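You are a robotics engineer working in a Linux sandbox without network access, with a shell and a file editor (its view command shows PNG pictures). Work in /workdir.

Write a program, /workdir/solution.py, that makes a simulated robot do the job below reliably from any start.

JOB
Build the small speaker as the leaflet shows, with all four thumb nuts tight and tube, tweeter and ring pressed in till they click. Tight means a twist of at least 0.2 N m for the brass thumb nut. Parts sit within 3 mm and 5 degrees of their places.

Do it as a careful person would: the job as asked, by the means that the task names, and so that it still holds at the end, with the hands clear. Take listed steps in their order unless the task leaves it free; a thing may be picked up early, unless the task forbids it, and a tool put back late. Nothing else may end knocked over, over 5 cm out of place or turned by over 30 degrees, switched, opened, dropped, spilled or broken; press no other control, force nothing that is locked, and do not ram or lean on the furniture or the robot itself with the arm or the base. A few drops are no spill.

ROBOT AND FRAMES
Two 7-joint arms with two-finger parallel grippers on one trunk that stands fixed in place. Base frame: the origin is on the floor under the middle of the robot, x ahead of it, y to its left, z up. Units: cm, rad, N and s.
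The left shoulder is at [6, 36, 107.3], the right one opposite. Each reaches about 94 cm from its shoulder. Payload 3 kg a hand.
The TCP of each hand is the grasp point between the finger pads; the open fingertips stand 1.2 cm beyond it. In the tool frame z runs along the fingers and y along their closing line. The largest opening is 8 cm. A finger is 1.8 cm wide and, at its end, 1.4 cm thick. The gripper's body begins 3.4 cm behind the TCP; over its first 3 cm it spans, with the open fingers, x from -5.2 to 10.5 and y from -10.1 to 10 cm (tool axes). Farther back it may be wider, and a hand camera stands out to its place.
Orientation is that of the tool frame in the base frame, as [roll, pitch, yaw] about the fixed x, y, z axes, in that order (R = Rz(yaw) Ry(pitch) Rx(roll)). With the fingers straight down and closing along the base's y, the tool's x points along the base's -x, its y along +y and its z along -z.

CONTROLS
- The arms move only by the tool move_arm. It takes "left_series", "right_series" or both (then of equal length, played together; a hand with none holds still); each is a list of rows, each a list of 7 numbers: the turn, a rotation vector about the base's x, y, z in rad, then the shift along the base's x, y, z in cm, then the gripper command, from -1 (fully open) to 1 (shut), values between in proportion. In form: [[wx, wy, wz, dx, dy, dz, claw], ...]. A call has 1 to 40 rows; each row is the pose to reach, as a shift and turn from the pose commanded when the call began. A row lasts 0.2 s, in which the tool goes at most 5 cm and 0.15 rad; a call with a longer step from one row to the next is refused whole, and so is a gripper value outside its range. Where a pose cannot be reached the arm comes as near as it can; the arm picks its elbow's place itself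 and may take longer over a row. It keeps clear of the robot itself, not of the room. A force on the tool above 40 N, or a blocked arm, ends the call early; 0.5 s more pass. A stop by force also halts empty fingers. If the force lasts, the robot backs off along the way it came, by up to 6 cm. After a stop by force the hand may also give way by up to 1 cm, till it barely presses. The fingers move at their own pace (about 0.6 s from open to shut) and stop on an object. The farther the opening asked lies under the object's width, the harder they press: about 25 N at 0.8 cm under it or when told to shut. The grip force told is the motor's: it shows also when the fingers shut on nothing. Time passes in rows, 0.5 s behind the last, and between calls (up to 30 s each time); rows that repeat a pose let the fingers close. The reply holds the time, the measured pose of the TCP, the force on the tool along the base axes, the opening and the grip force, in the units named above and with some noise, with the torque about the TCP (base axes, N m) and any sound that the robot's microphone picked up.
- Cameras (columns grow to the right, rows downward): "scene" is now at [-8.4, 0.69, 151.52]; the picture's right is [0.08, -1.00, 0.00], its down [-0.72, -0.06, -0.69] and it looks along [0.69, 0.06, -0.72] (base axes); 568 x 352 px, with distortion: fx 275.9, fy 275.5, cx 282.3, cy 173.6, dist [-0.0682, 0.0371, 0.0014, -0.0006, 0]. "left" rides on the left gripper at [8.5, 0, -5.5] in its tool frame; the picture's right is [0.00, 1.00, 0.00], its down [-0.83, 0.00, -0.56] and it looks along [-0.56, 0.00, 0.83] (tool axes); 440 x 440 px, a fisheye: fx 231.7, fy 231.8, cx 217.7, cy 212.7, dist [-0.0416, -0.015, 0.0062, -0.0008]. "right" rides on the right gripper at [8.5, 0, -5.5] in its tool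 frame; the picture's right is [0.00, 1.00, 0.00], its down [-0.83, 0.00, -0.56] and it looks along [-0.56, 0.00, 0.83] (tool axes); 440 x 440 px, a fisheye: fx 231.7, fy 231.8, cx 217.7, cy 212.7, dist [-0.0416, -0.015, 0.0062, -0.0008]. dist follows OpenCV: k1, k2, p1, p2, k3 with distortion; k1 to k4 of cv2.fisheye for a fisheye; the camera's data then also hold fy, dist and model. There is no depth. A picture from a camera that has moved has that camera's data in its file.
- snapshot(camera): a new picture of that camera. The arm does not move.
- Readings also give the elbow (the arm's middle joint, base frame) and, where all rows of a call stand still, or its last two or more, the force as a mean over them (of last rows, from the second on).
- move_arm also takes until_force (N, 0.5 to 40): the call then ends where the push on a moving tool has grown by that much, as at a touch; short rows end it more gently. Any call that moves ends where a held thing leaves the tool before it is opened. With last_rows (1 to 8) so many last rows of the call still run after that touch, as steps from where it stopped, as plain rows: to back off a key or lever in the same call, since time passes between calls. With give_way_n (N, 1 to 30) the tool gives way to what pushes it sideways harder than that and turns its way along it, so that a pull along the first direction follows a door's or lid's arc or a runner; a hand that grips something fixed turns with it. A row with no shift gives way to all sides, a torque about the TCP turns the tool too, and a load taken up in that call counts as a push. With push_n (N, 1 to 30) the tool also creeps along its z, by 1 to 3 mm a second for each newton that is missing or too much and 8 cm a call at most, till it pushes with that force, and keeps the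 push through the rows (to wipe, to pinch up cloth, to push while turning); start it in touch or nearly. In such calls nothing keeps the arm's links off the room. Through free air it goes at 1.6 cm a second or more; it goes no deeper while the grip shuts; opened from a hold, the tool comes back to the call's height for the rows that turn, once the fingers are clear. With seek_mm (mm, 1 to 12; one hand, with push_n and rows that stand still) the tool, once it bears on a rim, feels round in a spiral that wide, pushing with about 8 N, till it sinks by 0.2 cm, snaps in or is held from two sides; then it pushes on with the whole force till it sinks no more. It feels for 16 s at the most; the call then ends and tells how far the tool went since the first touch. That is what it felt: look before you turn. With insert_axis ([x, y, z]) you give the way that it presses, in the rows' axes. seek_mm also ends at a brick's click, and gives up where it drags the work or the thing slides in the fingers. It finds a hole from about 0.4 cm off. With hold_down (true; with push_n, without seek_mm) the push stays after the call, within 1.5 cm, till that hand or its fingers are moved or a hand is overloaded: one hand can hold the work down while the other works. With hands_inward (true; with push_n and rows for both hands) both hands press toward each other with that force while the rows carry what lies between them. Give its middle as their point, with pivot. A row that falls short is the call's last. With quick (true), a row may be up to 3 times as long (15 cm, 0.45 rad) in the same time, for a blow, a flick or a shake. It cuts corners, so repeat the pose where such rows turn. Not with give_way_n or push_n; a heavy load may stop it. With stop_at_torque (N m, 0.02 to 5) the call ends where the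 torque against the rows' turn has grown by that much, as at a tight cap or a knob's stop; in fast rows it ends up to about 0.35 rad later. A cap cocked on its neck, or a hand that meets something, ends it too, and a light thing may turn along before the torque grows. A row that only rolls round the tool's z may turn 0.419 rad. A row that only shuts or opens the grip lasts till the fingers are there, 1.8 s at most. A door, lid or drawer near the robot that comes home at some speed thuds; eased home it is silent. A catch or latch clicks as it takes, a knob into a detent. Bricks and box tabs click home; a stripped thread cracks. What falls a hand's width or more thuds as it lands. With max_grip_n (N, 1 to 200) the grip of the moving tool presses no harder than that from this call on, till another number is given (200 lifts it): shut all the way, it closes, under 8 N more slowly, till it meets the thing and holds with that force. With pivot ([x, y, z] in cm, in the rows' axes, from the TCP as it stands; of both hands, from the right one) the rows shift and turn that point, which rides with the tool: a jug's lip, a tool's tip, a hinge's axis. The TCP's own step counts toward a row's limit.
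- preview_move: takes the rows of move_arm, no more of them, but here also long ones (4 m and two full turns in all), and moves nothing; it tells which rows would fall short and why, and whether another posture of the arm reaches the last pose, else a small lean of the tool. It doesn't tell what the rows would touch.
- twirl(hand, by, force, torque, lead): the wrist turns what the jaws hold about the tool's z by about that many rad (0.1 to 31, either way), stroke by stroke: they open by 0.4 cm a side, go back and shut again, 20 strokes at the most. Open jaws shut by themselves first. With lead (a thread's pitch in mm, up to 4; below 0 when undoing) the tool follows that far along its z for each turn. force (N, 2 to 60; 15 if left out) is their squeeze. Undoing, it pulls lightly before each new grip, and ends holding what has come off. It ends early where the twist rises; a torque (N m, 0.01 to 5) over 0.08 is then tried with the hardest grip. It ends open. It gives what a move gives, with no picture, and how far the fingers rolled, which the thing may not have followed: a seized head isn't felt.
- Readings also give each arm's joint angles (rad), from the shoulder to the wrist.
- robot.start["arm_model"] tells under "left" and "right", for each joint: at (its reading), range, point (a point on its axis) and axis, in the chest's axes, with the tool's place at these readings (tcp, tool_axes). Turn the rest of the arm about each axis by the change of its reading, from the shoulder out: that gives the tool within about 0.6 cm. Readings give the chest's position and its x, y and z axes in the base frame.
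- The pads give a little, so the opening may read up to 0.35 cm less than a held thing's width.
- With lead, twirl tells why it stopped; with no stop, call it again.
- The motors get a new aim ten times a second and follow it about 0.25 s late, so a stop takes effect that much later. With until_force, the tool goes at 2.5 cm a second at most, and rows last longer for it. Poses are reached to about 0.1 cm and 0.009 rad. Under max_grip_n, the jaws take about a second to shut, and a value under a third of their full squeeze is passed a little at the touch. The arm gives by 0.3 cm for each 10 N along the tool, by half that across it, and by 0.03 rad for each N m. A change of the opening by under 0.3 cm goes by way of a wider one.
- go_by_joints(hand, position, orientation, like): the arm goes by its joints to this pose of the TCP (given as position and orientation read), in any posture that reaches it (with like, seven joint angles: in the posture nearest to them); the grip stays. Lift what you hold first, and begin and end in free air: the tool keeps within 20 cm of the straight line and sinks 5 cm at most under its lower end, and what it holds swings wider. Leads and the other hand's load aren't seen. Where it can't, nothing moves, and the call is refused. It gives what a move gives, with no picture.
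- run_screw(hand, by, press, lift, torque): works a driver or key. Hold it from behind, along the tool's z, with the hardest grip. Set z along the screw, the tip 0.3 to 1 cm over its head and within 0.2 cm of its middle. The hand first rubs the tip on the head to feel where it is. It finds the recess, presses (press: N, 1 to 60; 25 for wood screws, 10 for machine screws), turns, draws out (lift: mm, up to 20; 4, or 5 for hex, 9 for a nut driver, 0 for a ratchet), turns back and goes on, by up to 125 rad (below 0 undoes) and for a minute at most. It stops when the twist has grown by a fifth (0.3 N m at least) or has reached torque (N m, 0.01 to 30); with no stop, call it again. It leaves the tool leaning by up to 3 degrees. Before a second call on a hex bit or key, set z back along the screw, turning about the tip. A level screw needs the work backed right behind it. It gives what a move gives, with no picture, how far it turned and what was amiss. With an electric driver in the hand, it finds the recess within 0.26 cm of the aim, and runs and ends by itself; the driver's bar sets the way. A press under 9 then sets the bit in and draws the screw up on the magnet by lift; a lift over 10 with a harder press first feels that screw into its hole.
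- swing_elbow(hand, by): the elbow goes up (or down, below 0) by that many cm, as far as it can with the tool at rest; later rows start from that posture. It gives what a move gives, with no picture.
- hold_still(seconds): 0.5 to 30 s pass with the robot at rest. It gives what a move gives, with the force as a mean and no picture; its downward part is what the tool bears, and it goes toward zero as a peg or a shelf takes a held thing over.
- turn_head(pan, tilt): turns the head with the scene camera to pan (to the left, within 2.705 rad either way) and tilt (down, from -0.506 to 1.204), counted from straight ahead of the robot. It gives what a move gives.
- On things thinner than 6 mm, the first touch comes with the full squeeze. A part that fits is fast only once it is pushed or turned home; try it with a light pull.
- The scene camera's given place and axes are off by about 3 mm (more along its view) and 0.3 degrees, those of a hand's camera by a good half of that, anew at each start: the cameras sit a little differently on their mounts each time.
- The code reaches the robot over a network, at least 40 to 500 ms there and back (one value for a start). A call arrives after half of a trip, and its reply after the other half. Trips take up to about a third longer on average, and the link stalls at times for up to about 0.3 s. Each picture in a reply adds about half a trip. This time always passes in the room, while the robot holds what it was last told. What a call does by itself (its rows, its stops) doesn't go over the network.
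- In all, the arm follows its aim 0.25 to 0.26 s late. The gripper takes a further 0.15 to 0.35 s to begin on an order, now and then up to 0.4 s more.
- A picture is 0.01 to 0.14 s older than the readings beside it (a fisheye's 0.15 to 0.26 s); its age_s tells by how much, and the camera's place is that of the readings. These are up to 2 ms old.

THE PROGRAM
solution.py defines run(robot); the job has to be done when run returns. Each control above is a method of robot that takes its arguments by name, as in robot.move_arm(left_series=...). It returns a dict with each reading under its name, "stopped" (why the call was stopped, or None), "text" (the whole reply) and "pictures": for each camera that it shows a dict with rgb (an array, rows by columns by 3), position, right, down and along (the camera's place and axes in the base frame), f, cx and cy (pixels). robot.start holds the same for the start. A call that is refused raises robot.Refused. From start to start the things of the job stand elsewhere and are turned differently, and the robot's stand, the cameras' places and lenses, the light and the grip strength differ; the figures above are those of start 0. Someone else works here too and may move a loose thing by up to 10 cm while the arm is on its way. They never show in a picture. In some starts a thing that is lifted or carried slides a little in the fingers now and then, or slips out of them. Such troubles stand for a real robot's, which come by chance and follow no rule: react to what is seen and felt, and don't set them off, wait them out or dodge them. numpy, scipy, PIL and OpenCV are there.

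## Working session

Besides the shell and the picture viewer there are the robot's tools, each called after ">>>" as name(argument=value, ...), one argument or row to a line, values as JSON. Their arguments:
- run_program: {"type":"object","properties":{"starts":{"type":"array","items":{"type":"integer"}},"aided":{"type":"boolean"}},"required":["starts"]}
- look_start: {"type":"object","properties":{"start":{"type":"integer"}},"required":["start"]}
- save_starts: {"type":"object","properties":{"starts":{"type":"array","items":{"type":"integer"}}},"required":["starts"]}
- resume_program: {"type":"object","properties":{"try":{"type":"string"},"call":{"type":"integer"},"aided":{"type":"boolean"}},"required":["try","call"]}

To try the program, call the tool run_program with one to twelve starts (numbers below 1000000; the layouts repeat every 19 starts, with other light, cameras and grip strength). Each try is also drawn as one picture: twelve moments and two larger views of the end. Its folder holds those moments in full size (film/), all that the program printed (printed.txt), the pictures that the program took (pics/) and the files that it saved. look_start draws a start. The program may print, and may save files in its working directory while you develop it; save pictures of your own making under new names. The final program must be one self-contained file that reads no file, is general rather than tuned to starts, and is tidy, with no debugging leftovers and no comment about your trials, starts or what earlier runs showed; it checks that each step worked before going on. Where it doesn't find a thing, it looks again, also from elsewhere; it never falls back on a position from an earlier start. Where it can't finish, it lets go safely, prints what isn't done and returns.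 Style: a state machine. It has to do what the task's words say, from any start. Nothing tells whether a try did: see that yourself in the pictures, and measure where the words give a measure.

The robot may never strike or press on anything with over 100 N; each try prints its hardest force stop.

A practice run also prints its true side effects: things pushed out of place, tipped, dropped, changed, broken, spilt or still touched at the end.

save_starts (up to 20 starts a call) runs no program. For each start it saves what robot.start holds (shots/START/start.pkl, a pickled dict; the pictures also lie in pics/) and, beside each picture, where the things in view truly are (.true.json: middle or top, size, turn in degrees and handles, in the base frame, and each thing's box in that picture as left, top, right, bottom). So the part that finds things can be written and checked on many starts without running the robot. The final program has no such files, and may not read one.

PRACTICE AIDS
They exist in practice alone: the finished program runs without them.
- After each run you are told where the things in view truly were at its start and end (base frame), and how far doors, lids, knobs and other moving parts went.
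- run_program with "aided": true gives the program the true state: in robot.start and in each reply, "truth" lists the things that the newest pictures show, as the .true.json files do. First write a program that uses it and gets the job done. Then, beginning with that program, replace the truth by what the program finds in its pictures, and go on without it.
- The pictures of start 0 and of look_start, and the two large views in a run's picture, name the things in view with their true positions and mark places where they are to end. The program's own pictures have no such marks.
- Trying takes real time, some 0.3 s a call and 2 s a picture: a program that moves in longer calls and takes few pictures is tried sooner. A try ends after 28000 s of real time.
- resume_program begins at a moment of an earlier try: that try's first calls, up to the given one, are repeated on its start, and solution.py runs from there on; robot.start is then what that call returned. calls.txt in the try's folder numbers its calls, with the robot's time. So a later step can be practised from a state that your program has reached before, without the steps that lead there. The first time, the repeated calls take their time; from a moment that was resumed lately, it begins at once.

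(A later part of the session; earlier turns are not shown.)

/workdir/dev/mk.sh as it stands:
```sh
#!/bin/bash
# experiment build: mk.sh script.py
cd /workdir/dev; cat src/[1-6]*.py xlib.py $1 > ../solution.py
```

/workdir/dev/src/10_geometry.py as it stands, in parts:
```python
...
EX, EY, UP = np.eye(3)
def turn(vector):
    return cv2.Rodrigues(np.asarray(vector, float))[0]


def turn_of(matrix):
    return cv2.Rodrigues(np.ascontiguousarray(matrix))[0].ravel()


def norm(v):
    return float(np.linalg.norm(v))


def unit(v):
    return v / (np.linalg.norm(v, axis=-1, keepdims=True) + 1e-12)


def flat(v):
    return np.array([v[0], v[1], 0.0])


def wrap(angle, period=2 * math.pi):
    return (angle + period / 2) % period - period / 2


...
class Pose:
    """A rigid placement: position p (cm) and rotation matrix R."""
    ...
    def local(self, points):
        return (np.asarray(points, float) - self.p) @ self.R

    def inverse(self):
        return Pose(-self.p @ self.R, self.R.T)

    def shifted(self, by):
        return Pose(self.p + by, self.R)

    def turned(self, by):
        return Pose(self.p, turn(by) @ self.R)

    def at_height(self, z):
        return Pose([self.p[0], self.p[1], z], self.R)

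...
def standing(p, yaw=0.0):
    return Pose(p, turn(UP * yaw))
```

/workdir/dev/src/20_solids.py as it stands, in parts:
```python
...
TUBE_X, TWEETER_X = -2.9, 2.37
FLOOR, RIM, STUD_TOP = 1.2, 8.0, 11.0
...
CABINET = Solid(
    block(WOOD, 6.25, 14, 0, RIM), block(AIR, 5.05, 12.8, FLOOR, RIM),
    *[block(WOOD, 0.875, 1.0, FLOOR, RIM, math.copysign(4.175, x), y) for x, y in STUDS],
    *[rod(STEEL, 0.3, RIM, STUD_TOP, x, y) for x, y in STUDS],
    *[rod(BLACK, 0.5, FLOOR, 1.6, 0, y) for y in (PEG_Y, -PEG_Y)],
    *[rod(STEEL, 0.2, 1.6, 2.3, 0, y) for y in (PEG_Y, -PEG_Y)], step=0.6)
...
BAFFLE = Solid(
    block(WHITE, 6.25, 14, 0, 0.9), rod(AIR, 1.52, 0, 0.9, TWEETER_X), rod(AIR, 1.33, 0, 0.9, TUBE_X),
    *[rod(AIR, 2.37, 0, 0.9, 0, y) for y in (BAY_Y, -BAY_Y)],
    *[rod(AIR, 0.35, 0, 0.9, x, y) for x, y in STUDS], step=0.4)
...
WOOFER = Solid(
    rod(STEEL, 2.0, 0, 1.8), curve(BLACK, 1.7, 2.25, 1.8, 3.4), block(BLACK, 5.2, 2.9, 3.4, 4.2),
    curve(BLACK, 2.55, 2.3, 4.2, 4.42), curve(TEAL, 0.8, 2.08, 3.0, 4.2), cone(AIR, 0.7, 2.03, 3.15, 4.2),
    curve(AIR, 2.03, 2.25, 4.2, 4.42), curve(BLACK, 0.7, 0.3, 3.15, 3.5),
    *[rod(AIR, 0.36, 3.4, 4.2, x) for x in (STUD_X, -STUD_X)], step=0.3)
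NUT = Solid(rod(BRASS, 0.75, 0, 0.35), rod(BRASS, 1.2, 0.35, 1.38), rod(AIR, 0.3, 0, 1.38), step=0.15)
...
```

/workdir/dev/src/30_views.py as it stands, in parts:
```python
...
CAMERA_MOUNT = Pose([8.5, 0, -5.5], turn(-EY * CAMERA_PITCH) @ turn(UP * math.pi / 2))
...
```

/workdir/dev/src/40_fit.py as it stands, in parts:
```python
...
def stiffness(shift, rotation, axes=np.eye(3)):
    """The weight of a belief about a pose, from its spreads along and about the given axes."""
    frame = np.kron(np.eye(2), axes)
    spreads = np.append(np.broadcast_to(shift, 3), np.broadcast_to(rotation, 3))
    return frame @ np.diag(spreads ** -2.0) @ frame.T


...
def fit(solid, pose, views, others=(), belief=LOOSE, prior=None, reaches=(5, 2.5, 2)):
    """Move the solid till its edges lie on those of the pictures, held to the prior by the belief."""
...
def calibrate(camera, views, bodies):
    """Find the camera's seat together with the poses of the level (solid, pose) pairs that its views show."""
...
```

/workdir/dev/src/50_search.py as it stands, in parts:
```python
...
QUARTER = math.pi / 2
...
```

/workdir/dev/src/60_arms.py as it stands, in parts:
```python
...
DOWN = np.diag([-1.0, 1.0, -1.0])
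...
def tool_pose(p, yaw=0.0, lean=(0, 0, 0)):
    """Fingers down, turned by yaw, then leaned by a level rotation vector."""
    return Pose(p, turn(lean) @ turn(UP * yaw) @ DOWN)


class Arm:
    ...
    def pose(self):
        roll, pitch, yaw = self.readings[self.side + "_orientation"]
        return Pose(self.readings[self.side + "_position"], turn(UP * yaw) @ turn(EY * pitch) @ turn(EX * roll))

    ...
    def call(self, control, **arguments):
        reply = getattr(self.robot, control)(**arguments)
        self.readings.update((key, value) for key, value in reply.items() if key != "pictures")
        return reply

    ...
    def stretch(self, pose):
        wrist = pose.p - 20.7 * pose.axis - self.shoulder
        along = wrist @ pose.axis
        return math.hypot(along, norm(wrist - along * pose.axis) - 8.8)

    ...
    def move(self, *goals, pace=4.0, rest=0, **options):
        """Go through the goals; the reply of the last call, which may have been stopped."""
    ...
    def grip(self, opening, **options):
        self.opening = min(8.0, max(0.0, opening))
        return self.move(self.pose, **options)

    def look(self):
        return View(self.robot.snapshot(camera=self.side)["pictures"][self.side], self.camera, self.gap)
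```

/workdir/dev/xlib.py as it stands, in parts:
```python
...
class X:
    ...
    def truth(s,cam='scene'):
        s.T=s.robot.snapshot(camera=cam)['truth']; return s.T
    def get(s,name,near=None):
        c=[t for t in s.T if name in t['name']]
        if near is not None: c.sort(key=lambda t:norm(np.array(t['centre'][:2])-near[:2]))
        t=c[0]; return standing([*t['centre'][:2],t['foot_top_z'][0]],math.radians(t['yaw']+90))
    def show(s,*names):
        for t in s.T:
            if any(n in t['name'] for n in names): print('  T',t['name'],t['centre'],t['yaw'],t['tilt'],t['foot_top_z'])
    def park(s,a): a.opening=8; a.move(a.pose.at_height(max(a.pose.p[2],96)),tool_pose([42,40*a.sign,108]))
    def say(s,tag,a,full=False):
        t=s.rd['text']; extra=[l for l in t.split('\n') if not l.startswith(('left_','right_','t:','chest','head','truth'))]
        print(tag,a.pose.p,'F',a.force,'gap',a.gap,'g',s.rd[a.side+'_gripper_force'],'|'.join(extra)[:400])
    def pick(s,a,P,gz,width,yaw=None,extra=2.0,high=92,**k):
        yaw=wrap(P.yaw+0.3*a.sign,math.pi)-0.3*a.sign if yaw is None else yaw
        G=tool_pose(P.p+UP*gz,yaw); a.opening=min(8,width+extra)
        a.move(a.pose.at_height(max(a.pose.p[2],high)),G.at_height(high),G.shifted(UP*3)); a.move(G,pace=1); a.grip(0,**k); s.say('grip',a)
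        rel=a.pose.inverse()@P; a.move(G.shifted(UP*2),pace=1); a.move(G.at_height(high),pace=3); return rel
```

```bash
cd /workdir; head -16 runs/011_start9/printed.txt | cut -c1-420; cat runs/011_start9/calls.txt | cut -c1-90 | head -60
```

```text
grip [58.05 23.04 75.79] F [-0.4  0.8  0.6] gap 2.48 g 35.7 left joints allow a turn about the tool's z of: [4.712, -2.443]
  T crossover board [71.4, -7.7, 77.8] 90.0 0 [76.8, 78.7]
above [71.5  -7.78 78.82] F [ 0.3 -0.3 -0.6] gap 2.48 g 35.9 left joints allow a turn about the tool's z of: [4.363, -1.571]
touch [71.58 -7.8  77.73] F [ 0.7  0.7 -0.8] gap 2.48 g 35.9 left joints allow a turn about the tool's z of: [4.363, -1.571]|stopped in row 14 (left hand): the force on the tool changed by as much as was asked; the commanded pose now lies on the row's line, as far along as the tool got
  T crossover board [71.5, -7.8, 76.6] 90.0 1 [75.7, 77.6]
seek [71.27 -7.61 77.52] F [-0.3  1.4  0.4] gap 2.48 g 35.9 left joints allow a turn about the tool's z of: [4.363, -1.571]|the left tool went since the first touch: [-0.32, 0.18, 0.0]|stopped in row 4 (left hand): it sank and bears again, or is held from two sides; the commanded pose is now the measured one
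  T crossover board [71.1, -7.6, 76.5] 89.0 0 [75.5, 77.4]
  T open speaker cabinet [71.2, -7.6, 79.3] -91.0 0 [73.8, 84.8]
  T crossover board [71.1, -7.6, 76.3] 89.0 0 [75.4, 77.2]
grip [48.53 11.59 76.77] F [-0.2  0.4  0.3] gap 4.72 g 35.6 left joints allow a turn about the tool's z of: [6.109, -1.047]
pad [71.42  0.54 80.5 ] F [ 0.7 -0.4  0. ] gap 4.72 g 36.2 left joints allow a turn about the tool's z of: [4.538, -1.745]
  T damping pad [71.4, 0.6, 78.8] 90.0 0 [77.5, 80.1]
  T damping pad [61.8, -27.6, 75.0] 19.0 0 [73.8, 76.3]
open [71.42  0.63 80.55] F [-0.1 -0.3  0.2] gap 5.2 g 0.1 left joints allow a turn about the tool's z of: [4.538, -1.745]
  T open speaker cabinet [71.2, -7.6, 79.3] -91.0 0 [73.8, 84.8]
  T damping pad [71.4, 0.7, 76.2] 90.0 0 [75.0, 77.5]
1 3.2 s move_arm
2 5.7 s move_arm
3 6.0 s snapshot
4 10.1 s move_arm
5 11.8 s move_arm
6 13.7 s move_arm
7 15.1 s move_arm
8 17.0 s move_arm
9 20.2 s move_arm
10 21.4 s move_arm
11 21.8 s snapshot
12 25.5 s move_arm
13 25.8 s snapshot
14 32.0 s move_arm
15 32.3 s snapshot
16 34.7 s move_arm
17 37.2 s move_arm
18 37.5 s snapshot
19 41.8 s move_arm
20 43.2 s move_arm
21 45.1 s move_arm
22 46.3 s move_arm
23 48.1 s move_arm
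24 51.2 s move_arm
25 54.2 s move_arm
26 54.5 s snapshot
27 56.1 s move_arm
28 58.1 s move_arm
29 58.5 s snapshot
30 62.4 s move_arm
31 66.5 s move_arm
32 68.1 s move_arm
33 69.7 s move_arm
34 71.1 s move_arm
35 73.0 s move_arm
36 76.1 s move_arm
37 81.8 s move_arm
38 82.8 s move_arm
39 83.1 s snapshot
40 84.8 s move_arm
41 86.7 s move_arm
42 87.0 s snapshot
43 88.6 s move_arm
44 89.8 s move_arm
45 94.9 s move_arm
46 95.2 s snapshot
47 97.8 s move_arm
48 98.1 s snapshot
49 101.0 s move_arm
50 101.3 s snapshot
51 103.5 s move_arm
52 103.8 s snapshot
53 106.8 s move_arm
54 107.1 s snapshot
```

```bash
cd /workdir/dev; python - <<'E'
s=open('xlib.py').read()
s=s[:s.index("    def pick(")]+'''    def pick(s,a,name,near,gz,width,yaw=None,extra=2.0,high=92,**k):
        P=s.get(name,np.array(near)); y0=yaw; a.opening=min(8,width+extra)
        for i in range(4):
            yaw=wrap(P.yaw+0.3*a.sign,math.pi)-0.3*a.sign if y0 is None else y0
            G=tool_pose(P.p+UP*gz,yaw)
            a.move(*([a.pose.at_height(max(a.pose.p[2],high)),G.at_height(high)] if i==0 else []),G.shifted(UP*3)); s.truth(a.side); Q=s.get(name,P.p)
            if norm(Q.p-P.p)<0.2: break
            print('MOVED',name,P.p,Q.p,'hand',a.pose.p); P=Q; a.move(a.pose.shifted(UP*5),a.pose.shifted(UP*5+flat(Q.p-a.pose.p)))
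        a.move(G,pace=1); a.move(G); a.grip(0,**k); s.say('grip '+name,a)
        rel=a.pose.inverse()@P; a.move(G.shifted(UP*2),pace=1); a.move(G.at_height(high),pace=3); return rel
    def over(s,a,name,T,gz,up,high=92,yaw=None):
        G=tool_pose(T.p+UP*gz,T.yaw if yaw is None else yaw); a.move(G.at_height(high),G.shifted(UP*(up+1)),pace=3)
        for i in range(2):
            a.move(G.shifted(UP*up),pace=1); s.truth(a.side); Q=s.get(name,T.p); e=flat(T.p-Q.p); print('  err',e,Q.p[2]-T.p[2],wrap(Q.yaw-T.yaw,math.pi)); G=G.shifted(e*0.7)
        return G
'''
s=s.replace("('left_','right_',","('left_','right_','left joints','right joints',")
open('xlib.py','w').write(s)
E
cat > x2.py <<'E'
def run(robot):
    x=X(robot); L,R=x.L,x.R; x.park(L); x.truth(); C=x.get('cabinet'); F=x.get('baffle')
    x.pick(R,'pad',[60,-40],2.9,4.8)
    G=tool_pose(C([0,-8.5,6.0]),C.yaw); R.move(G.at_height(92),G.shifted(UP*5)); R.move(G,pace=0.3,until_force=4); x.say('pad',R); R.move(G.shifted(UP*0.7)); x.truth('right'); x.show('pad')
    R.grip(5.1); x.say('open',R); R.move(R.pose.at_height(92),pace=2); x.truth('right'); x.show('pad','cabinet')
    # baffle
    mid=(TUBE_X+1.33+TWEETER_X-1.52)/2
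    G=tool_pose(F([mid,0,1.35]),F.yaw+QUARTER); R.opening=3.3; R.move(G.at_height(92),G.shifted(UP*3)); x.truth('right'); R.move(G,pace=0.3,until_force=4); x.say('in',R); R.move(G); x.truth('right'); R.grip(0); x.say('grip',R)
    R.move(G.shifted(UP*2),pace=0.5); x.say('lift',R); x.truth('right'); x.show('baffle'); R.move(G.at_height(88),pace=2); x.truth('scene')
    G=tool_pose(C([mid,0,RIM+1.35]),C.yaw+QUARTER); R.move(G.at_height(88),pace=2); R.move(G.shifted(UP*3.4),pace=1); x.truth('right'); x.show('baffle','cabinet')
    R.move(G.shifted(-UP*0.3),pace=0.2,until_force=5); x.say('down',R); x.truth('right'); x.show('baffle','cabinet'); x.truth('scene')
E
./mk.sh x2.py
```

```text
(no output)
```

>>> resume_program(
  try="011_start9",
  call=29,
  aided=true,
)

```text
start 9: the program ran to its end; ended at 113 s after 35 calls; force stops 0; side effects: speaker baffle is still touched; picture: runs/012_start9/film.png
truly, at the start (base frame, cm): open speaker cabinet middle [71.5, -7.7, 79.3], turned -90.0 degrees; crossover board middle [57.9, 22.9, 74.7], turned 95.0 degrees; speaker baffle middle [54.0, -7.7, 74.9], turned -90.0 degrees; damping pad middle [48.5, 11.6, 75.0], turned 159.0 degrees; fibre gasket middle [72.5, 24.8, 74.6], turned -90.0 degrees; small woofer middle [82.3, 22.8, 76.0], turned 179.0 degrees; damping pad middle [61.8, -27.6, 75.0], turned 19.0 degrees; fibre gasket middle [72.5, -40.2, 74.6], turned -90.0 degrees; small woofer middle [76.7, -31.0, 76.0], turned -109.0 degrees; brass thumb nut middle [63.7, 34.6, 73.7], turned 30.0 degrees; brass thumb nut middle [52.8, 34.7, 73.7], turned 131.0 degrees; brass thumb nut middle [59.2, -39.4, 74.5], turned 80.0 degrees; brass thumb nut middle [48.0, -31.4, 74.5], turned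 149.0 degrees; dome tweeter middle [63.4, -49.6, 74.8], turned 15.0 degrees; waveguide ring middle [47.8, -42.0, 74.4], turned -84.0 degrees; bass tube middle [60.8, 12.6, 76.0], turned 147.0 degrees
truly, at the end (base frame, cm): open speaker cabinet middle [71.2, -7.9, 79.3], turned -91.0 degrees; crossover board middle [71.1, -7.9, 76.3], turned 89.0 degrees; speaker baffle middle [71.2, -7.6, 85.3], turned -91.0 degrees; damping pad middle [71.4, 0.4, 76.2], turned 90.0 degrees; fibre gasket middle [72.5, 24.8, 74.6], turned -90.0 degrees; small woofer middle [82.3, 22.8, 76.0], turned 179.0 degrees; damping pad middle [71.0, -16.0, 76.2], turned 90.0 degrees; fibre gasket middle [72.5, -40.2, 74.6], turned -90.0 degrees; small woofer middle [76.7, -31.0, 76.0], turned -109.0 degrees; brass thumb nut middle [63.7, 34.6, 73.7], turned 30.0 degrees; brass thumb nut middle [52.8, 34.7, 73.7], turned 131.0 degrees; brass thumb nut middle [59.2, -39.4, 74.5], turned 80.0 degrees; brass thumb nut middle [48.0, -31.4, 74.5], turned 149.0 degrees; dome tweeter middle [63.4, -49.6, 74.8], turned 15.0 degrees; waveguide ring middle [47.8, -42.0, 74.4], turned -84.0 degrees; bass tube middle [60.8, 12.6, 76.0], turned 147.0 degrees
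MOVED pad [ 61.8 -27.6  73.8] [ 65.2 -32.9  73.8] hand [ 61.79 -27.68  79.81]
grip pad [ 65.23 -32.97  76.71] F [-0.2 -0.1 -0.3] gap 4.69 g 36.8 
pad [ 70.95 -16.1   80.52] F [0.6 1.  0.5] gap 4.69 g 35.6 stopped in row 17 (right hand): the force on the tool changed by as much as was asked; the commanded pose now lies on the row's line, as far along as the tool got
  T damping pad [71.4, 0.7, 76.2] 90.0 0 [75.0, 77.5]
  T damping pad [71.0, -16.1, 78.9] 89.0 0 [77.6, 80.2]
open [ 71.06 -16.12  80.55] F [0.3 0.1 0.4] gap 5.11 g 0.1 
  T open speaker cabinet [71.2, -7.9, 79.3] -91.0 0 [73.8, 84.8]
  T damping pad [71.4, 0.4, 76.2] 90.0 0 [75.0, 77.5]
  T damping pad [71.0, -16.0, 76.2] 90.0 0 [75.0, 77.5]
in [53.58 -7.77 75.8 ] F [0.6 1.1 0.4] gap 3.32 g 0.1 
grip [53.69 -7.7  75.9 ] F [-0.9 -0.7  0.1] gap 2.35 g 35.9 
lift [53.54 -7.71 77.82] F [ 0.3 -0.4 -1.9] gap 2.35 g 35.9 
  T speaker baffle [53.9, -7.8, 76.9] -90.0 0 [76.4, 77.4]
  T open speaker cabinet [71.2, -7.9, 79.3] -91.0 0 [73.8, 84.8]
  T speaker baffle [71.1, -7.6, 85.5] -91.0 1 [85.0, 86.1]
down [70.84 -7.58 86.24] F [ 0.  -0.3 -1. ] gap 2.35 g 35.2 stopped in row 5 (right hand): the force on the tool changed by as much as was asked; the commanded pose now lies on the row's line, as far along as the tool got
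  T open speaker cabinet [71.2, -7.9, 79.3] -91.0 0 [73.8, 84.8]
  T speaker baffle [71.2, -7.6, 85.3] -91.0 0 [84.8, 85.8]
```

```bash
cd /workdir/dev; tail -2 ../runs/012_start9/calls.txt
cat > x3.py <<'E'
def run(robot):
    x=X(robot); L,R=x.L,x.R; x.truth('right'); C=x.get('cabinet')
    mid=-0.36
    G=tool_pose(C([mid,0,RIM+1.4]),C.yaw+QUARTER); R.move(R.pose.shifted(UP*0.4),G.shifted(UP*3.4),pace=1); x.truth('right'); x.show('baffle','cabinet')
    R.move(G.shifted(-UP*0.3),pace=0.2,until_force=5); x.say('down',R); x.truth('right'); x.show('baffle','cabinet')
    R.move(R.pose,rest=6,push_n=10); x.say('push',R); x.truth('right'); x.show('baffle','cabinet')
    R.grip(3.2); R.move(R.pose.shifted(UP*2),pace=0.5); R.move(R.pose.at_height(92)); x.truth('right'); x.show('baffle','cabinet'); x.park(R)
    for name,z,gz,up in (('gasket',8.9,1.3,2.5),('woofer',5.8,4.65,4.0)):
      for a in (R,L):
        x.truth(); C=x.get('cabinet')
        x.pick(a,name,[72,-8+30*a.sign],gz if name=='woofer' else 1.1,5.8); gz=gz if name=='woofer' else 1.1
        G=x.over(a,name,C@Pose([0,8.5*a.sign,z]),gz,up)
        a.move(G.shifted(-UP*0.3),pace=0.2,until_force=4); x.say('down %.2f'%(a.pose.p[2]-G.p[2]),a); x.truth(a.side); x.show(name)
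        a.grip(7); a.move(a.pose.at_height(92),pace=2); x.truth(a.side); x.show(name,'cabinet'); x.park(a)
E
./mk.sh x3.py
```

```text
63 112.7 s snapshot
64 113.2 s snapshot
```

>>> resume_program(
  try="012_start9",
  call=64,
  aided=true,
)

```text
start 9: the program ran to its end; ended at 253 s after 88 calls; force stops 0; side effects: none; picture: runs/013_start9/film.png
truly, at the start (base frame, cm): open speaker cabinet middle [71.5, -7.7, 79.3], turned -90.0 degrees; crossover board middle [57.9, 22.9, 74.7], turned 95.0 degrees; speaker baffle middle [54.0, -7.7, 74.9], turned -90.0 degrees; damping pad middle [48.5, 11.6, 75.0], turned 159.0 degrees; fibre gasket middle [72.5, 24.8, 74.6], turned -90.0 degrees; small woofer middle [82.3, 22.8, 76.0], turned 179.0 degrees; damping pad middle [61.8, -27.6, 75.0], turned 19.0 degrees; fibre gasket middle [72.5, -40.2, 74.6], turned -90.0 degrees; small woofer middle [76.7, -31.0, 76.0], turned -109.0 degrees; brass thumb nut middle [63.7, 34.6, 73.7], turned 30.0 degrees; brass thumb nut middle [52.8, 34.7, 73.7], turned 131.0 degrees; brass thumb nut middle [59.2, -39.4, 74.5], turned 80.0 degrees; brass thumb nut middle [48.0, -31.4, 74.5], turned 149.0 degrees; dome tweeter middle [63.4, -49.6, 74.8], turned 15.0 degrees; waveguide ring middle [47.8, -42.0, 74.4], turned -84.0 degrees; bass tube middle [60.8, 12.6, 76.0], turned 147.0 degrees
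truly, at the end (base frame, cm): open speaker cabinet middle [71.2, -7.9, 79.3], turned -91.0 degrees; crossover board middle [71.2, -7.9, 76.3], turned 89.0 degrees; speaker baffle middle [71.2, -7.9, 82.2], turned -91.0 degrees; fibre gasket middle [71.2, 0.6, 82.8], turned -91.0 degrees; small woofer middle [71.3, 0.6, 81.8], turned -90.0 degrees; fibre gasket middle [71.1, -16.4, 82.8], turned -91.0 degrees; small woofer middle [71.1, -16.4, 81.8], turned -91.0 degrees; brass thumb nut middle [63.7, 34.6, 73.7], turned 30.0 degrees; brass thumb nut middle [52.8, 34.7, 73.7], turned 131.0 degrees; brass thumb nut middle [59.2, -39.4, 74.5], turned 80.0 degrees; brass thumb nut middle [48.0, -31.4, 74.5], turned 149.0 degrees; dome tweeter middle [63.4, -49.6, 74.8], turned 15.0 degrees; waveguide ring middle [47.8, -42.0, 74.4], turned -84.0 degrees; bass tube middle [60.8, 12.6, 76.0], turned 147.0 degrees
orce on the tool changed by as much as was asked; the commanded pose now lies on the row's line, as far along as the tool got
  T fibre gasket [72.5, 24.8, 74.6] -90.0 0 [74.5, 74.8]
  T fibre gasket [71.1, -16.4, 83.0] -91.0 2 [82.8, 83.3]
  T open speaker cabinet [71.2, -7.9, 79.3] -91.0 0 [73.8, 84.8]
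  T fibre gasket [72.5, 24.8, 74.6] -90.0 0 [74.5, 74.8]
  T fibre gasket [71.1, -16.4, 82.8] -91.0 0 [82.7, 83.0]
grip gasket [72.41 24.81 75.61] F [-0.2 -0.8 -0.5] gap 5.66 g 36.0 
  err [-0.05 -0.    0.  ] 2.3999999999999915 0.0
  err [-0.05  0.1   0.  ] 2.3999999999999915 0.0
down 2.00 [71.31  0.68 85.8 ] F [-0.6  0.2  0. ] gap 5.66 g 35.8 stopped in row 5 (left hand): the force on the tool changed by as much as was asked; the commanded pose now lies on the row's line, as far along as the tool got
  T fibre gasket [71.4, 0.7, 84.9] -91.0 1 [84.7, 85.1]
  T fibre gasket [71.1, -16.4, 82.8] -91.0 0 [82.7, 83.0]
  T open speaker cabinet [71.2, -7.9, 79.3] -91.0 0 [73.8, 84.8]
  T fibre gasket [71.2, 0.7, 82.8] -91.0 0 [82.7, 83.0]
  T fibre gasket [71.1, -16.4, 82.8] -91.0 0 [82.7, 83.0]
grip woofer [ 76.67 -31.01  78.56] F [-0.9 -2.5  3.4] gap 5.75 g 36.1 
  err [0.05 0.1  0.  ] 3.700000000000003 0.01745329251994332
  err [-0.05  0.    0.  ] 3.9000000000000057 0.01745329251994332
down 0.09 [ 71.11 -16.36  84.34] F [ 0.1  0.2 -2.5] gap 5.75 g 35.8 stopped in row 22 (right hand): the force on the tool changed by as much as was asked; the commanded pose now lies on the row's line, as far along as the tool got
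  T small woofer [82.3, 22.8, 76.0] 179.0 0 [73.8, 78.3]
  T small woofer [71.1, -16.4, 81.8] -91.0 0 [79.6, 84.1]
  T open speaker cabinet [71.2, -7.9, 79.3] -91.0 0 [73.8, 84.8]
  T small woofer [82.3, 22.8, 76.0] 179.0 0 [73.8, 78.3]
  T small woofer [71.1, -16.4, 81.8] -91.0 0 [79.6, 84.1]
grip woofer [82.28 22.83 78.45] F [ 0.6 -0.2 -0.2] gap 5.75 g 35.9 
  err [ 0.05 -0.    0.  ] 3.9000000000000057 0.0
  err [-0.05 -0.    0.  ] 4.0 0.0
down 1.74 [71.35  0.57 85.99] F [-1.1 -0.5 -2.9] gap 5.75 g 36.1 stopped in row 14 (left hand): the force on the tool changed by as much as was asked; the commanded pose now lies on the row's line, as far along as the tool got
  T small woofer [71.4, 0.5, 83.6] -91.0 0 [81.3, 85.9]
  T small woofer [71.1, -16.4, 81.8] -91.0 0 [79.6, 84.1]
  T open speaker cabinet [71.2, -7.9, 79.3] -91.0 0 [73.8, 84.8]
  T small woofer [71.3, 0.6, 81.8] -90.0 0 [79.6, 84.1]
  T small woofer [71.1, -16.4, 81.8] -91.0 0 [79.6, 84.1]
```

```bash
cd /workdir/dev; head -14 ../runs/013_start9/printed.txt | cut -c1-300; tail -1 ../runs/013_start9/calls.txt
cat > x4.py <<'E'
def run(robot):
    x=X(robot); L,R=x.L,x.R
    for a,near,st in ((R,[59,-39],(-4.1,-8.5)),):
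        x.truth(); C=x.get('cabinet'); gz=1.7
        x.pick(a,'nut',near,gz,2.4,yaw=0)
        G=x.over(a,'nut',C@Pose([*st,10.0]),gz,1.5)
        a.move(G,pace=0.1,until_force=3); x.say('down %.2f'%(a.pose.p[2]-G.p[2]),a); x.truth(a.side); x.show('nut')
        for i in range(5):
            r=a.call('twirl',hand=a.side,by=6.3 if i==0 else 31,force=15,torque=0.35,lead=1.0); x.say('twirl %.2f t=%.0f'%(a.pose.p[2]-G.p[2],x.rd['t']),a); print(x.rd[a.side+'_ft_torque'],[k for k in r if not k.startswith(('left_','right_'))]); x.truth(a.side); x.show('nut','cabinet')
            if r['stopped']: break
        a.opening=4; a.move(a.pose.at_height(92),pace=2); x.truth(a.side); x.show('nut','cabinet'); x.park(a)
E
./mk.sh x4.py
```

```text
  T open speaker cabinet [71.2, -7.9, 79.3] -91.0 0 [73.8, 84.8]
  T speaker baffle [71.3, -8.0, 85.6] -91.0 0 [85.1, 86.1]
down [70.87 -7.83 83.23] F [ 0.7  0.  -1.2] gap 2.32 g 36.2 stopped in row 19 (right hand): the force on the tool changed by as much as was asked; the commanded pose now lies on the row's line, as far along as the tool got
  T open speaker cabinet [71.2, -7.9, 79.3] -91.0 0 [73.8, 84.8]
  T speaker baffle [71.2, -7.9, 82.3] -91.0 0 [81.8, 82.7]
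push [70.88 -7.82 83.2 ] F [-5.2 -3.7 11. ] gap 2.32 g 35.8 
  T open speaker cabinet [71.2, -7.9, 79.3] -91.0 0 [73.8, 84.8]
  T speaker baffle [71.2, -7.9, 82.2] -91.0 0 [81.8, 82.7]
  T open speaker cabinet [71.2, -7.9, 79.3] -91.0 0 [73.8, 84.8]
  T speaker baffle [71.2, -7.9, 82.2] -91.0 0 [81.8, 82.7]
grip gasket [ 72.45 -40.19  75.62] F [-0.9  0.   0. ] gap 5.7 g 35.7 
  err [0.05 0.1  0.  ] 2.5 0.0
  err [-0.05 -0.1   0.  ] 2.3999999999999915 0.0
down 0.13 [ 71.13 -16.37  83.93] F [-0.4 -0.5  0.7] gap 5.7 g 35.5 stopped in row 14 (right hand): the force on the tool changed by as much as was asked; the commanded pose now lies on the row's line, as far along as the tool got
152 252.7 s move_arm
```

>>> resume_program(
  try="013_start9",
  call=152,
  aided=true,
)

```text
start 9: the program ran to its end; ended at 303 s after 20 calls; force stops 0; side effects: none; picture: runs/014_start9/film.png
truly, at the start (base frame, cm): open speaker cabinet middle [71.5, -7.7, 79.3], turned -90.0 degrees; crossover board middle [57.9, 22.9, 74.7], turned 95.0 degrees; speaker baffle middle [54.0, -7.7, 74.9], turned -90.0 degrees; damping pad middle [48.5, 11.6, 75.0], turned 159.0 degrees; fibre gasket middle [72.5, 24.8, 74.6], turned -90.0 degrees; small woofer middle [82.3, 22.8, 76.0], turned 179.0 degrees; damping pad middle [61.8, -27.6, 75.0], turned 19.0 degrees; fibre gasket middle [72.5, -40.2, 74.6], turned -90.0 degrees; small woofer middle [76.7, -31.0, 76.0], turned -109.0 degrees; brass thumb nut middle [63.7, 34.6, 73.7], turned 30.0 degrees; brass thumb nut middle [52.8, 34.7, 73.7], turned 131.0 degrees; brass thumb nut middle [59.2, -39.4, 74.5], turned 80.0 degrees; brass thumb nut middle [48.0, -31.4, 74.5], turned 149.0 degrees; dome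 tweeter middle [63.4, -49.6, 74.8], turned 15.0 degrees; waveguide ring middle [47.8, -42.0, 74.4], turned -84.0 degrees; bass tube middle [60.8, 12.6, 76.0], turned 147.0 degrees
truly, at the end (base frame, cm): open speaker cabinet middle [71.2, -7.9, 79.3], turned -91.0 degrees; crossover board middle [71.2, -7.9, 76.3], turned 89.0 degrees; speaker baffle middle [71.2, -7.9, 82.2], turned -91.0 degrees; damping pad middle [71.4, 0.4, 76.2], turned 90.0 degrees; fibre gasket middle [71.2, 0.6, 82.8], turned -91.0 degrees; small woofer middle [71.3, 0.6, 81.8], turned -90.0 degrees; damping pad middle [71.0, -16.0, 76.2], turned 90.0 degrees; fibre gasket middle [71.1, -16.4, 82.8], turned -91.0 degrees; small woofer middle [71.1, -16.4, 81.8], turned -91.0 degrees; brass thumb nut middle [63.7, 34.6, 73.7], turned 30.0 degrees; brass thumb nut middle [52.8, 34.7, 73.7], turned 131.0 degrees; brass thumb nut middle [58.9, -27.2, 75.0], turned 75.0 degrees; brass thumb nut middle [48.0, -31.4, 74.5], turned 149.0 degrees; dome tweeter middle [63.4, -49.6, 74.8], turned 15.0 degrees; waveguide ring middle [47.8, -42.0, 74.4], turned -84.0 degrees; bass tube middle [60.8, 12.6, 76.0], turned 147.0 degrees
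grip nut [ 59.21 -39.44  75.41] F [-0.7 -0.3 -0.3] gap 2.38 g 36.0 
  err [-0.05 -0.03  0.  ] 1.5 -0.17453292519943275
  err [0.05 0.07 0.  ] 1.6000000000000085 -0.17453292519943275
down 0.91 [ 66.83 -16.34  86.41] F [ 1.1 -0.1 -0.2] gap 2.38 g 36.1 stopped in row 9 (right hand): the force on the tool changed by as much as was asked; the commanded pose now lies on the row's line, as far along as the tool got
  T brass thumb nut [63.7, 34.6, 73.7] 30.0 0 [73.0, 74.4]
  T brass thumb nut [52.8, 34.7, 73.7] 131.0 0 [73.0, 74.4]
  T brass thumb nut [66.8, -16.3, 85.5] 79.0 1 [84.8, 86.2]
  T brass thumb nut [48.0, -31.4, 74.5] 149.0 0 [73.8, 75.2]
twirl 0.68 t=297 [ 66.65 -16.45  86.18] F [-0.1 -0.2  0.6] gap 0.0 g 20.9 heard: thud|fingers rolled: 1.92|strokes: 2|stopped: the grip shut on nothing
[0.0, -0.01, -0.04] ['stopped', 'text', 't', 'chest position', 'chest axes', 'head pan, tilt', 'heard', 'fingers rolled', 'strokes', 'truth', 'pictures']
  T open speaker cabinet [71.2, -7.9, 79.3] -91.0 0 [73.8, 84.8]
  T brass thumb nut [63.7, 34.6, 73.7] 30.0 0 [73.0, 74.4]
  T brass thumb nut [52.8, 34.7, 73.7] 131.0 0 [73.0, 74.4]
  T brass thumb nut [58.9, -27.2, 75.0] 75.0 90 [73.3, 76.6]
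  T brass thumb nut [48.0, -31.4, 74.5] 149.0 0 [73.8, 75.2]
  T open speaker cabinet [71.2, -7.9, 79.3] -91.0 0 [73.8, 84.8]
  T brass thumb nut [63.7, 34.6, 73.7] 30.0 0 [73.0, 74.4]
  T brass thumb nut [52.8, 34.7, 73.7] 131.0 0 [73.0, 74.4]
  T brass thumb nut [58.9, -27.2, 75.0] 75.0 90 [73.3, 76.6]
  T brass thumb nut [48.0, -31.4, 74.5] 149.0 0 [73.8, 75.2]
```

```bash
cd /workdir/dev; cat >> xlib.py <<'E'
    def calib(s,a,C):
        V=[]
        for yaw,lean,off in [(0,-0.3,(-4,0,22)),(0,0.1,(-14,0,20)),(-1.3,-0.2,(-2,9,21)),(-2.5,-0.2,(4,7,22))]:
            P=Pose([0,0,0],turn(UP*yaw*a.sign)@turn(-EY*lean)@DOWN); P=P.shifted(C.p+UP*8+np.array(off)*[1,a.sign,1]+[0,4*a.sign,0]-P(CAMERA_MOUNT.p))
            while a.stretch(P)>70.5: P=P.shifted(unit(flat(a.shoulder-P.p))*0.5)
            a.move(P,rest=3); V.append(a.look())
        B=[(BAFFLE,C@Pose([0,0,8.0])),(CABINET,C)]+[(WOOFER,C@Pose([0,y,5.8])) for y in (8.5,-8.5)]
        Q=calibrate(a.camera,V,B); print('seat',repr(a.camera.seat.p.round(3).tolist()),repr(turn_of(a.camera.seat.R).round(5).tolist())); print([(q.p.round(3).tolist(),round(q.yaw,4)) for q in Q]); return Q
E
cat > x4.py <<'E'
def run(robot):
    x=X(robot); L,R=x.L,x.R; a=R
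    x.truth(); C=x.get('cabinet'); Q=x.calib(a,C); C=Q[1]; gz=1.7; x.park(a); x.truth()
    rel=x.pick(a,'nut',[59,-39],gz,2.4,yaw=0)
    v=a.look(); q=fit(NUT,a.pose@rel,[v],belief=stiffness((0.3,0.3,0.05),0.02)); print('inhand',rel.p,a.pose.local(q.p))
    G=tool_pose(C([-4.1,-8.5,11.0+gz]),3.2); a.move(G.at_height(92),G.shifted(UP*2)); a.move(G.shifted(UP*1.2),rest=3); v=a.look()
    q=fit(NUT,a.pose@rel,[v],belief=stiffness((0.3,0.3,0.05),0.02)); print('inhand',a.pose.local(q.p),G.p,a.pose.p)
E
./mk.sh x4.py
```

```text
(no output)
```

>>> resume_program(
  try="013_start9",
  call=152,
  aided=true,
)

```text
start 9: the program ran to its end; ended at 296 s after 23 calls; force stops 0; side effects: speaker nut2 is still touched; picture: runs/015_start9/film.png
truly, at the start (base frame, cm): open speaker cabinet middle [71.5, -7.7, 79.3], turned -90.0 degrees; crossover board middle [57.9, 22.9, 74.7], turned 95.0 degrees; speaker baffle middle [54.0, -7.7, 74.9], turned -90.0 degrees; damping pad middle [48.5, 11.6, 75.0], turned 159.0 degrees; fibre gasket middle [72.5, 24.8, 74.6], turned -90.0 degrees; small woofer middle [82.3, 22.8, 76.0], turned 179.0 degrees; damping pad middle [61.8, -27.6, 75.0], turned 19.0 degrees; fibre gasket middle [72.5, -40.2, 74.6], turned -90.0 degrees; small woofer middle [76.7, -31.0, 76.0], turned -109.0 degrees; brass thumb nut middle [63.7, 34.6, 73.7], turned 30.0 degrees; brass thumb nut middle [52.8, 34.7, 73.7], turned 131.0 degrees; brass thumb nut middle [59.2, -39.4, 74.5], turned 80.0 degrees; brass thumb nut middle [48.0, -31.4, 74.5], turned 149.0 degrees; dome tweeter middle [63.4, -49.6, 74.8], turned 15.0 degrees; waveguide ring middle [47.8, -42.0, 74.4], turned -84.0 degrees; bass tube middle [60.8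, 12.6, 76.0], turned 147.0 degrees
truly, at the end (base frame, cm): open speaker cabinet middle [71.2, -7.9, 79.3], turned -91.0 degrees; crossover board middle [71.2, -7.9, 76.3], turned 89.0 degrees; speaker baffle middle [71.2, -7.9, 82.2], turned -91.0 degrees; damping pad middle [71.4, 0.4, 76.2], turned 90.0 degrees; fibre gasket middle [71.2, 0.6, 82.8], turned -91.0 degrees; small woofer middle [71.3, 0.6, 81.8], turned -90.0 degrees; fibre gasket middle [71.1, -16.4, 82.8], turned -91.0 degrees; small woofer middle [71.1, -16.4, 81.8], turned -91.0 degrees; brass thumb nut middle [63.7, 34.6, 73.7], turned 30.0 degrees; brass thumb nut middle [52.8, 34.7, 73.7], turned 131.0 degrees; brass thumb nut middle [67.1, -16.4, 86.6], turned -97.0 degrees; brass thumb nut middle [48.0, -31.4, 74.5], turned 149.0 degrees; dome tweeter middle [63.4, -49.6, 74.8], turned 15.0 degrees; waveguide ring middle [47.8, -42.0, 74.4], turned -84.0 degrees; bass tube middle [60.8, 12.6, 76.0], turned 147.0 degrees; grey work board middle [64.5, -7.7, 73.7], turned -90.0 degrees
seat [-0.061, 0.032, -0.199] [0.00152, -0.00066, 0.00111]
[([71.188, -7.882, 81.872], -0.017), ([71.215, -7.872, 73.719], -0.0099), ([71.292, 0.571, 79.697], 0.0076), ([71.126, -16.378, 79.728], -0.0164)]
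grip nut [ 59.18 -39.51  75.54] F [ 0.2 -0.9  0.1] gap 2.35 g 36.1 
inhand [-0.02  0.1   1.74] [-0.06  0.02  1.76]
inhand [-0.08  0.03  1.72] [ 67.02 -16.33  86.42] [ 67.1  -16.39  87.58]
```

```bash
cd /workdir/dev; tail -1 ../runs/015_start9/calls.txt
cat > x5.py <<'E'
def run(robot):
    x=X(robot); L,R=x.L,x.R; a=R; a.opening=0
    C=standing([71.19,-7.88,73.8],-0.017); gz=1.7
    G=tool_pose(C([-4.1,-8.5,11.0+gz]),3.2); H=G.shifted(UP*1.0)
    def e(t): print(t,a.pose.p-H.p,turn_of(a.pose.R@H.R.T)*1000)
    for i in range(4): a.move(H); e('re')
    for i in range(4): a.call('hold_still',seconds=0.7); e('hold')
    for i in range(4): a.move(a.pose); e('zero')
    for i in range(2): a.move(H,rest=2); e('re')
    a.move(G.shifted(-UP*0.6),pace=0.05,until_force=3); x.say('down %.2f'%(a.pose.p[2]-G.p[2]),a)
    for i in range(4):
        a.move(a.pose.turned(-UP*1.0),rest=1,push_n=4); x.say('turn %.2f'%(a.pose.p[2]-G.p[2]),a); print(x.rd[a.side+'_ft_torque'])
    a.move(a.pose.shifted(UP*0.6),pace=0.05,until_force=5); x.say('pull %.2f'%(a.pose.p[2]-G.p[2]),a)
    a.call('hold_still',seconds=1); x.say('hold',a); x.truth('right'); x.show('cabinet','nut')
E
./mk.sh x5.py
```

```text
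175 295.2 s snapshot
```

>>> resume_program(
  try="015_start9",
  call=175,
  aided=true,
)

```text
start 9: the program ran to its end; ended at 334 s after 22 calls; force stops 0; side effects: speaker nut2 is still touched; picture: runs/016_start9/film.png
truly, at the start (base frame, cm): open speaker cabinet middle [71.5, -7.7, 79.3], turned -90.0 degrees; crossover board middle [57.9, 22.9, 74.7], turned 95.0 degrees; speaker baffle middle [54.0, -7.7, 74.9], turned -90.0 degrees; damping pad middle [48.5, 11.6, 75.0], turned 159.0 degrees; fibre gasket middle [72.5, 24.8, 74.6], turned -90.0 degrees; small woofer middle [82.3, 22.8, 76.0], turned 179.0 degrees; damping pad middle [61.8, -27.6, 75.0], turned 19.0 degrees; fibre gasket middle [72.5, -40.2, 74.6], turned -90.0 degrees; small woofer middle [76.7, -31.0, 76.0], turned -109.0 degrees; brass thumb nut middle [63.7, 34.6, 73.7], turned 30.0 degrees; brass thumb nut middle [52.8, 34.7, 73.7], turned 131.0 degrees; brass thumb nut middle [59.2, -39.4, 74.5], turned 80.0 degrees; brass thumb nut middle [48.0, -31.4, 74.5], turned 149.0 degrees; dome tweeter middle [63.4, -49.6, 74.8], turned 15.0 degrees; waveguide ring middle [47.8, -42.0, 74.4], turned -84.0 degrees; bass tube middle [60.8, 12.6, 76.0], turned 147.0 degrees
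truly, at the end (base frame, cm): open speaker cabinet middle [71.2, -7.9, 79.3], turned -91.0 degrees; crossover board middle [71.1, -7.9, 76.3], turned 89.0 degrees; speaker baffle middle [71.2, -7.8, 82.2], turned -91.0 degrees; fibre gasket middle [71.2, 0.7, 82.8], turned -91.0 degrees; small woofer middle [71.3, 0.6, 81.8], turned -90.0 degrees; fibre gasket middle [71.0, -16.3, 82.8], turned -91.0 degrees; small woofer middle [71.0, -16.3, 81.8], turned -91.0 degrees; brass thumb nut middle [63.7, 34.6, 73.7], turned 30.0 degrees; brass thumb nut middle [52.8, 34.7, 73.7], turned 131.0 degrees; brass thumb nut middle [66.9, -16.3, 85.1], turned 31.0 degrees; brass thumb nut middle [48.0, -31.4, 74.5], turned 149.0 degrees; dome tweeter middle [63.4, -49.6, 74.8], turned 15.0 degrees; waveguide ring middle [47.8, -42.0, 74.4], turned -84.0 degrees; bass tube middle [60.8, 12.6, 76.0], turned 147.0 degrees; grey work board middle [64.5, -7.7, 73.7], turned -90.0 degrees; speaker leaflet middle [99.1, -7.3, 86.3], turned -91.0 degrees
re [0.   0.06 0.06] [-6.58 -0.38 -0.41]
re [0.06 0.01 0.01] [ 3.7  -1.79 -1.4 ]
re [ 0.02 -0.01 -0.04] [-1.88  4.9  -1.4 ]
re [ 0.03 -0.   -0.03] [-1.88  4.9  -1.4 ]
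hold [ 0.03 -0.   -0.03] [-1.88  4.9  -1.4 ]
hold [ 0.03 -0.   -0.03] [-1.88  4.9  -1.4 ]
hold [ 0.03 -0.   -0.03] [-1.88  4.9  -1.4 ]
hold [ 0.03 -0.   -0.03] [-1.88  4.9  -1.4 ]
zero [ 0.03 -0.   -0.03] [-1.88  4.9  -1.4 ]
zero [ 0.03 -0.   -0.03] [-1.88  4.9  -1.4 ]
zero [ 0.03 -0.   -0.03] [-1.88  4.9  -1.4 ]
zero [ 0.03 -0.   -0.03] [-1.88  4.9  -1.4 ]
re [ 0.04 -0.01  0.01] [ 3.89 -4.77  5.6 ]
re [ 0.05 -0.    0.01] [-5.41 -3.31 -2.42]
down -0.27 [ 66.94 -16.31  86.23] F [ 0.3 -0.5 -1.4] gap 2.35 g 36.2 stopped in row 26 (right hand): the force on the tool changed by as much as was asked; the commanded pose now lies on the row's line, as far along as the tool got
turn -0.29 [ 66.95 -16.3   86.21] F [-0.4 -0.4  1.8] gap 2.35 g 36.2 
[0.02, 0.01, 0.0]
turn -0.31 [ 66.95 -16.31  86.19] F [1.  0.8 3.2] gap 2.35 g 36.0 
[0.0, 0.0, 0.01]
turn -0.32 [ 66.97 -16.31  86.18] F [-1.5 -0.9  3.7] gap 2.35 g 35.7 
[-0.02, 0.04, 0.04]
turn -0.33 [ 66.96 -16.32  86.17] F [ 0.7 -0.4  3.9] gap 2.33 g 35.8 
[0.02, 0.05, 0.01]
pull -0.33 [ 66.96 -16.32  86.17] F [ 0.4 -0.5  0.9] gap 2.33 g 35.5 stopped in row 6 (right hand): the force on the tool changed by as much as was asked; the commanded pose now lies on the row's line, as far along as the tool got
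hold [ 66.96 -16.32  86.17] F [0.1 1.1 0.3] gap 2.33 g 36.1 
  T open speaker cabinet [71.2, -7.9, 79.3] -91.0 0 [73.8, 84.8]
  T brass thumb nut [63.7, 34.6, 73.7] 30.0 0 [73.0, 74.4]
  T brass thumb nut [52.8, 34.7, 73.7] 131.0 0 [73.0, 74.4]
  T brass thumb nut [66.9, -16.3, 85.1] 31.0 0 [84.4, 85.8]
  T brass thumb nut [48.0, -31.4, 74.5] 149.0 0 [73.8, 75.2]
```

```bash
cd /workdir/dev; tail -1 ../runs/016_start9/calls.txt
cat > x6.py <<'E'
def run(robot):
    x=X(robot); L,R=x.L,x.R; a=R; a.opening=0
    C=standing([71.19,-7.88,73.8],-0.017); gz=1.7
    G=tool_pose(C([-4.1,-8.5,11.0+gz]),3.2)
    for i in range(4):
        r=a.call('twirl',hand=a.side,by=31,force=15,torque=0.3,lead=1.0); x.say('twirl %.2f t=%.0f'%(a.pose.p[2]-G.p[2],x.rd['t']),a); print(x.rd[a.side+'_ft_torque']); x.truth(a.side); x.show('cabinet'); print(x.get('nut',G.p).p)
        if r['stopped']: break
    a.grip(0)
    for i in range(3):
        y=a.pose.yaw; a.move(a.pose.turned(-UP*0.3),pace=0.1,stop_at_torque=0.3); x.say('torque',a); print(x.rd[a.side+'_ft_torque'],a.pose.yaw-y)
        a.call('hold_still',seconds=0.5); print(x.rd[a.side+'_ft_torque'],a.pose.yaw-y); x.truth(a.side); x.show('cabinet'); a.grip(3.2); a.grip(0)
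    a.grip(4); a.move(a.pose.at_height(92),pace=2); x.truth(a.side); x.show('nut','cabinet'); x.park(a)
E
./mk.sh x6.py
```

```text
197 333.4 s snapshot
```

>>> resume_program(
  try="016_start9",
  call=197,
  aided=true,
)

```text
start 9: the program ran to its end; ended at 526 s after 26 calls; force stops 0; side effects: none; picture: runs/017_start9/film.png
truly, at the start (base frame, cm): open speaker cabinet middle [71.5, -7.7, 79.3], turned -90.0 degrees; crossover board middle [57.9, 22.9, 74.7], turned 95.0 degrees; speaker baffle middle [54.0, -7.7, 74.9], turned -90.0 degrees; damping pad middle [48.5, 11.6, 75.0], turned 159.0 degrees; fibre gasket middle [72.5, 24.8, 74.6], turned -90.0 degrees; small woofer middle [82.3, 22.8, 76.0], turned 179.0 degrees; damping pad middle [61.8, -27.6, 75.0], turned 19.0 degrees; fibre gasket middle [72.5, -40.2, 74.6], turned -90.0 degrees; small woofer middle [76.7, -31.0, 76.0], turned -109.0 degrees; brass thumb nut middle [63.7, 34.6, 73.7], turned 30.0 degrees; brass thumb nut middle [52.8, 34.7, 73.7], turned 131.0 degrees; brass thumb nut middle [59.2, -39.4, 74.5], turned 80.0 degrees; brass thumb nut middle [48.0, -31.4, 74.5], turned 149.0 degrees; dome tweeter middle [63.4, -49.6, 74.8], turned 15.0 degrees; waveguide ring middle [47.8, -42.0, 74.4], turned -84.0 degrees; bass tube middle [60.8, 12.6, 76.0], turned 147.0 degrees
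truly, at the end (base frame, cm): open speaker cabinet middle [71.2, -7.9, 79.3], turned -91.0 degrees; speaker baffle middle [71.1, -7.9, 82.2], turned -91.0 degrees; fibre gasket middle [71.2, 0.6, 82.8], turned -91.0 degrees; small woofer middle [71.3, 0.6, 81.8], turned -90.0 degrees; fibre gasket middle [71.0, -16.4, 82.8], turned -91.0 degrees; small woofer middle [71.0, -16.4, 81.8], turned -91.0 degrees; brass thumb nut middle [63.7, 34.6, 73.7], turned 30.0 degrees; brass thumb nut middle [52.8, 34.7, 73.7], turned 131.0 degrees; brass thumb nut middle [66.9, -16.4, 84.6], turned -124.0 degrees; brass thumb nut middle [48.0, -31.4, 74.5], turned 149.0 degrees; dome tweeter middle [63.4, -49.6, 74.8], turned 15.0 degrees; waveguide ring middle [47.8, -42.0, 74.4], turned -84.0 degrees; bass tube middle [60.8, 12.6, 76.0], turned 147.0 degrees
twirl -0.54 t=397 [ 66.96 -16.34  85.96] F [-0.3  0.3  0.5] gap 3.77 g 0.0 fingers rolled: 16.93|strokes: 6
[0.0, 0.0, -0.01]
  T open speaker cabinet [71.2, -7.9, 79.3] -91.0 0 [73.8, 84.8]
[ 67.  -16.3  84.2]
twirl -0.69 t=460 [ 67.01 -16.3   85.81] F [ 0.5  0.1 -0.4] gap 3.57 g 0.2 fingers rolled: 15.708|strokes: 6
[0.0, -0.01, 0.02]
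  T open speaker cabinet [71.2, -7.9, 79.3] -91.0 0 [73.8, 84.8]
[ 67.  -16.4  83.9]
twirl -0.67 t=498 [ 66.96 -16.36  85.83] F [-1.2 -0.6  1. ] gap 3.64 g 0.0 fingers rolled: 3.578|strokes: 4|stopped: the twist at the wrist rose to the torque asked for
[0.02, 0.0, 0.01]
  T open speaker cabinet [71.2, -7.9, 79.3] -91.0 0 [73.8, 84.8]
[ 66.9 -16.4  83.9]
torque [ 66.97 -16.36  85.83] F [ 0.   1.2 -0.6] gap 2.26 g 36.0 stopped in row 4 (right hand): the torque grew by the amount asked; the commanded pose is now the measured one
[-0.16, -0.02, -0.07] -0.020000000000000018
[0.03, 0.02, -0.11] -0.018000000000000238
  T open speaker cabinet [71.2, -7.9, 79.3] -91.0 0 [73.8, 84.8]
torque [ 66.97 -16.36  85.83] F [-1.1 -0.2  1. ] gap 2.23 g 36.4 stopped in row 3 (right hand): the torque grew by the amount asked; the commanded pose is now the measured one
[0.02, -0.02, -0.14] -0.007000000000000117
[-0.26, -0.03, 0.02] -0.0030000000000001137
  T open speaker cabinet [71.2, -7.9, 79.3] -91.0 0 [73.8, 84.8]
torque [ 66.97 -16.35  85.83] F [0.4 0.7 0.6] gap 2.25 g 36.2 stopped in row 3 (right hand): the torque grew by the amount asked; the commanded pose is now the measured one
[0.06, 0.05, -0.14] -0.005999999999999783
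[0.06, 0.04, 0.03] -0.0040000000000000036
  T open speaker cabinet [71.2, -7.9, 79.3] -91.0 0 [73.8, 84.8]
  T open speaker cabinet [71.2, -7.9, 79.3] -91.0 0 [73.8, 84.8]
  T brass thumb nut [63.7, 34.6, 73.7] 30.0 0 [73.0, 74.4]
  T brass thumb nut [52.8, 34.7, 73.7] 131.0 0 [73.0, 74.4]
  T brass thumb nut [66.9, -16.4, 84.6] -124.0 0 [83.9, 85.3]
  T brass thumb nut [48.0, -31.4, 74.5] 149.0 0 [73.8, 75.2]
```

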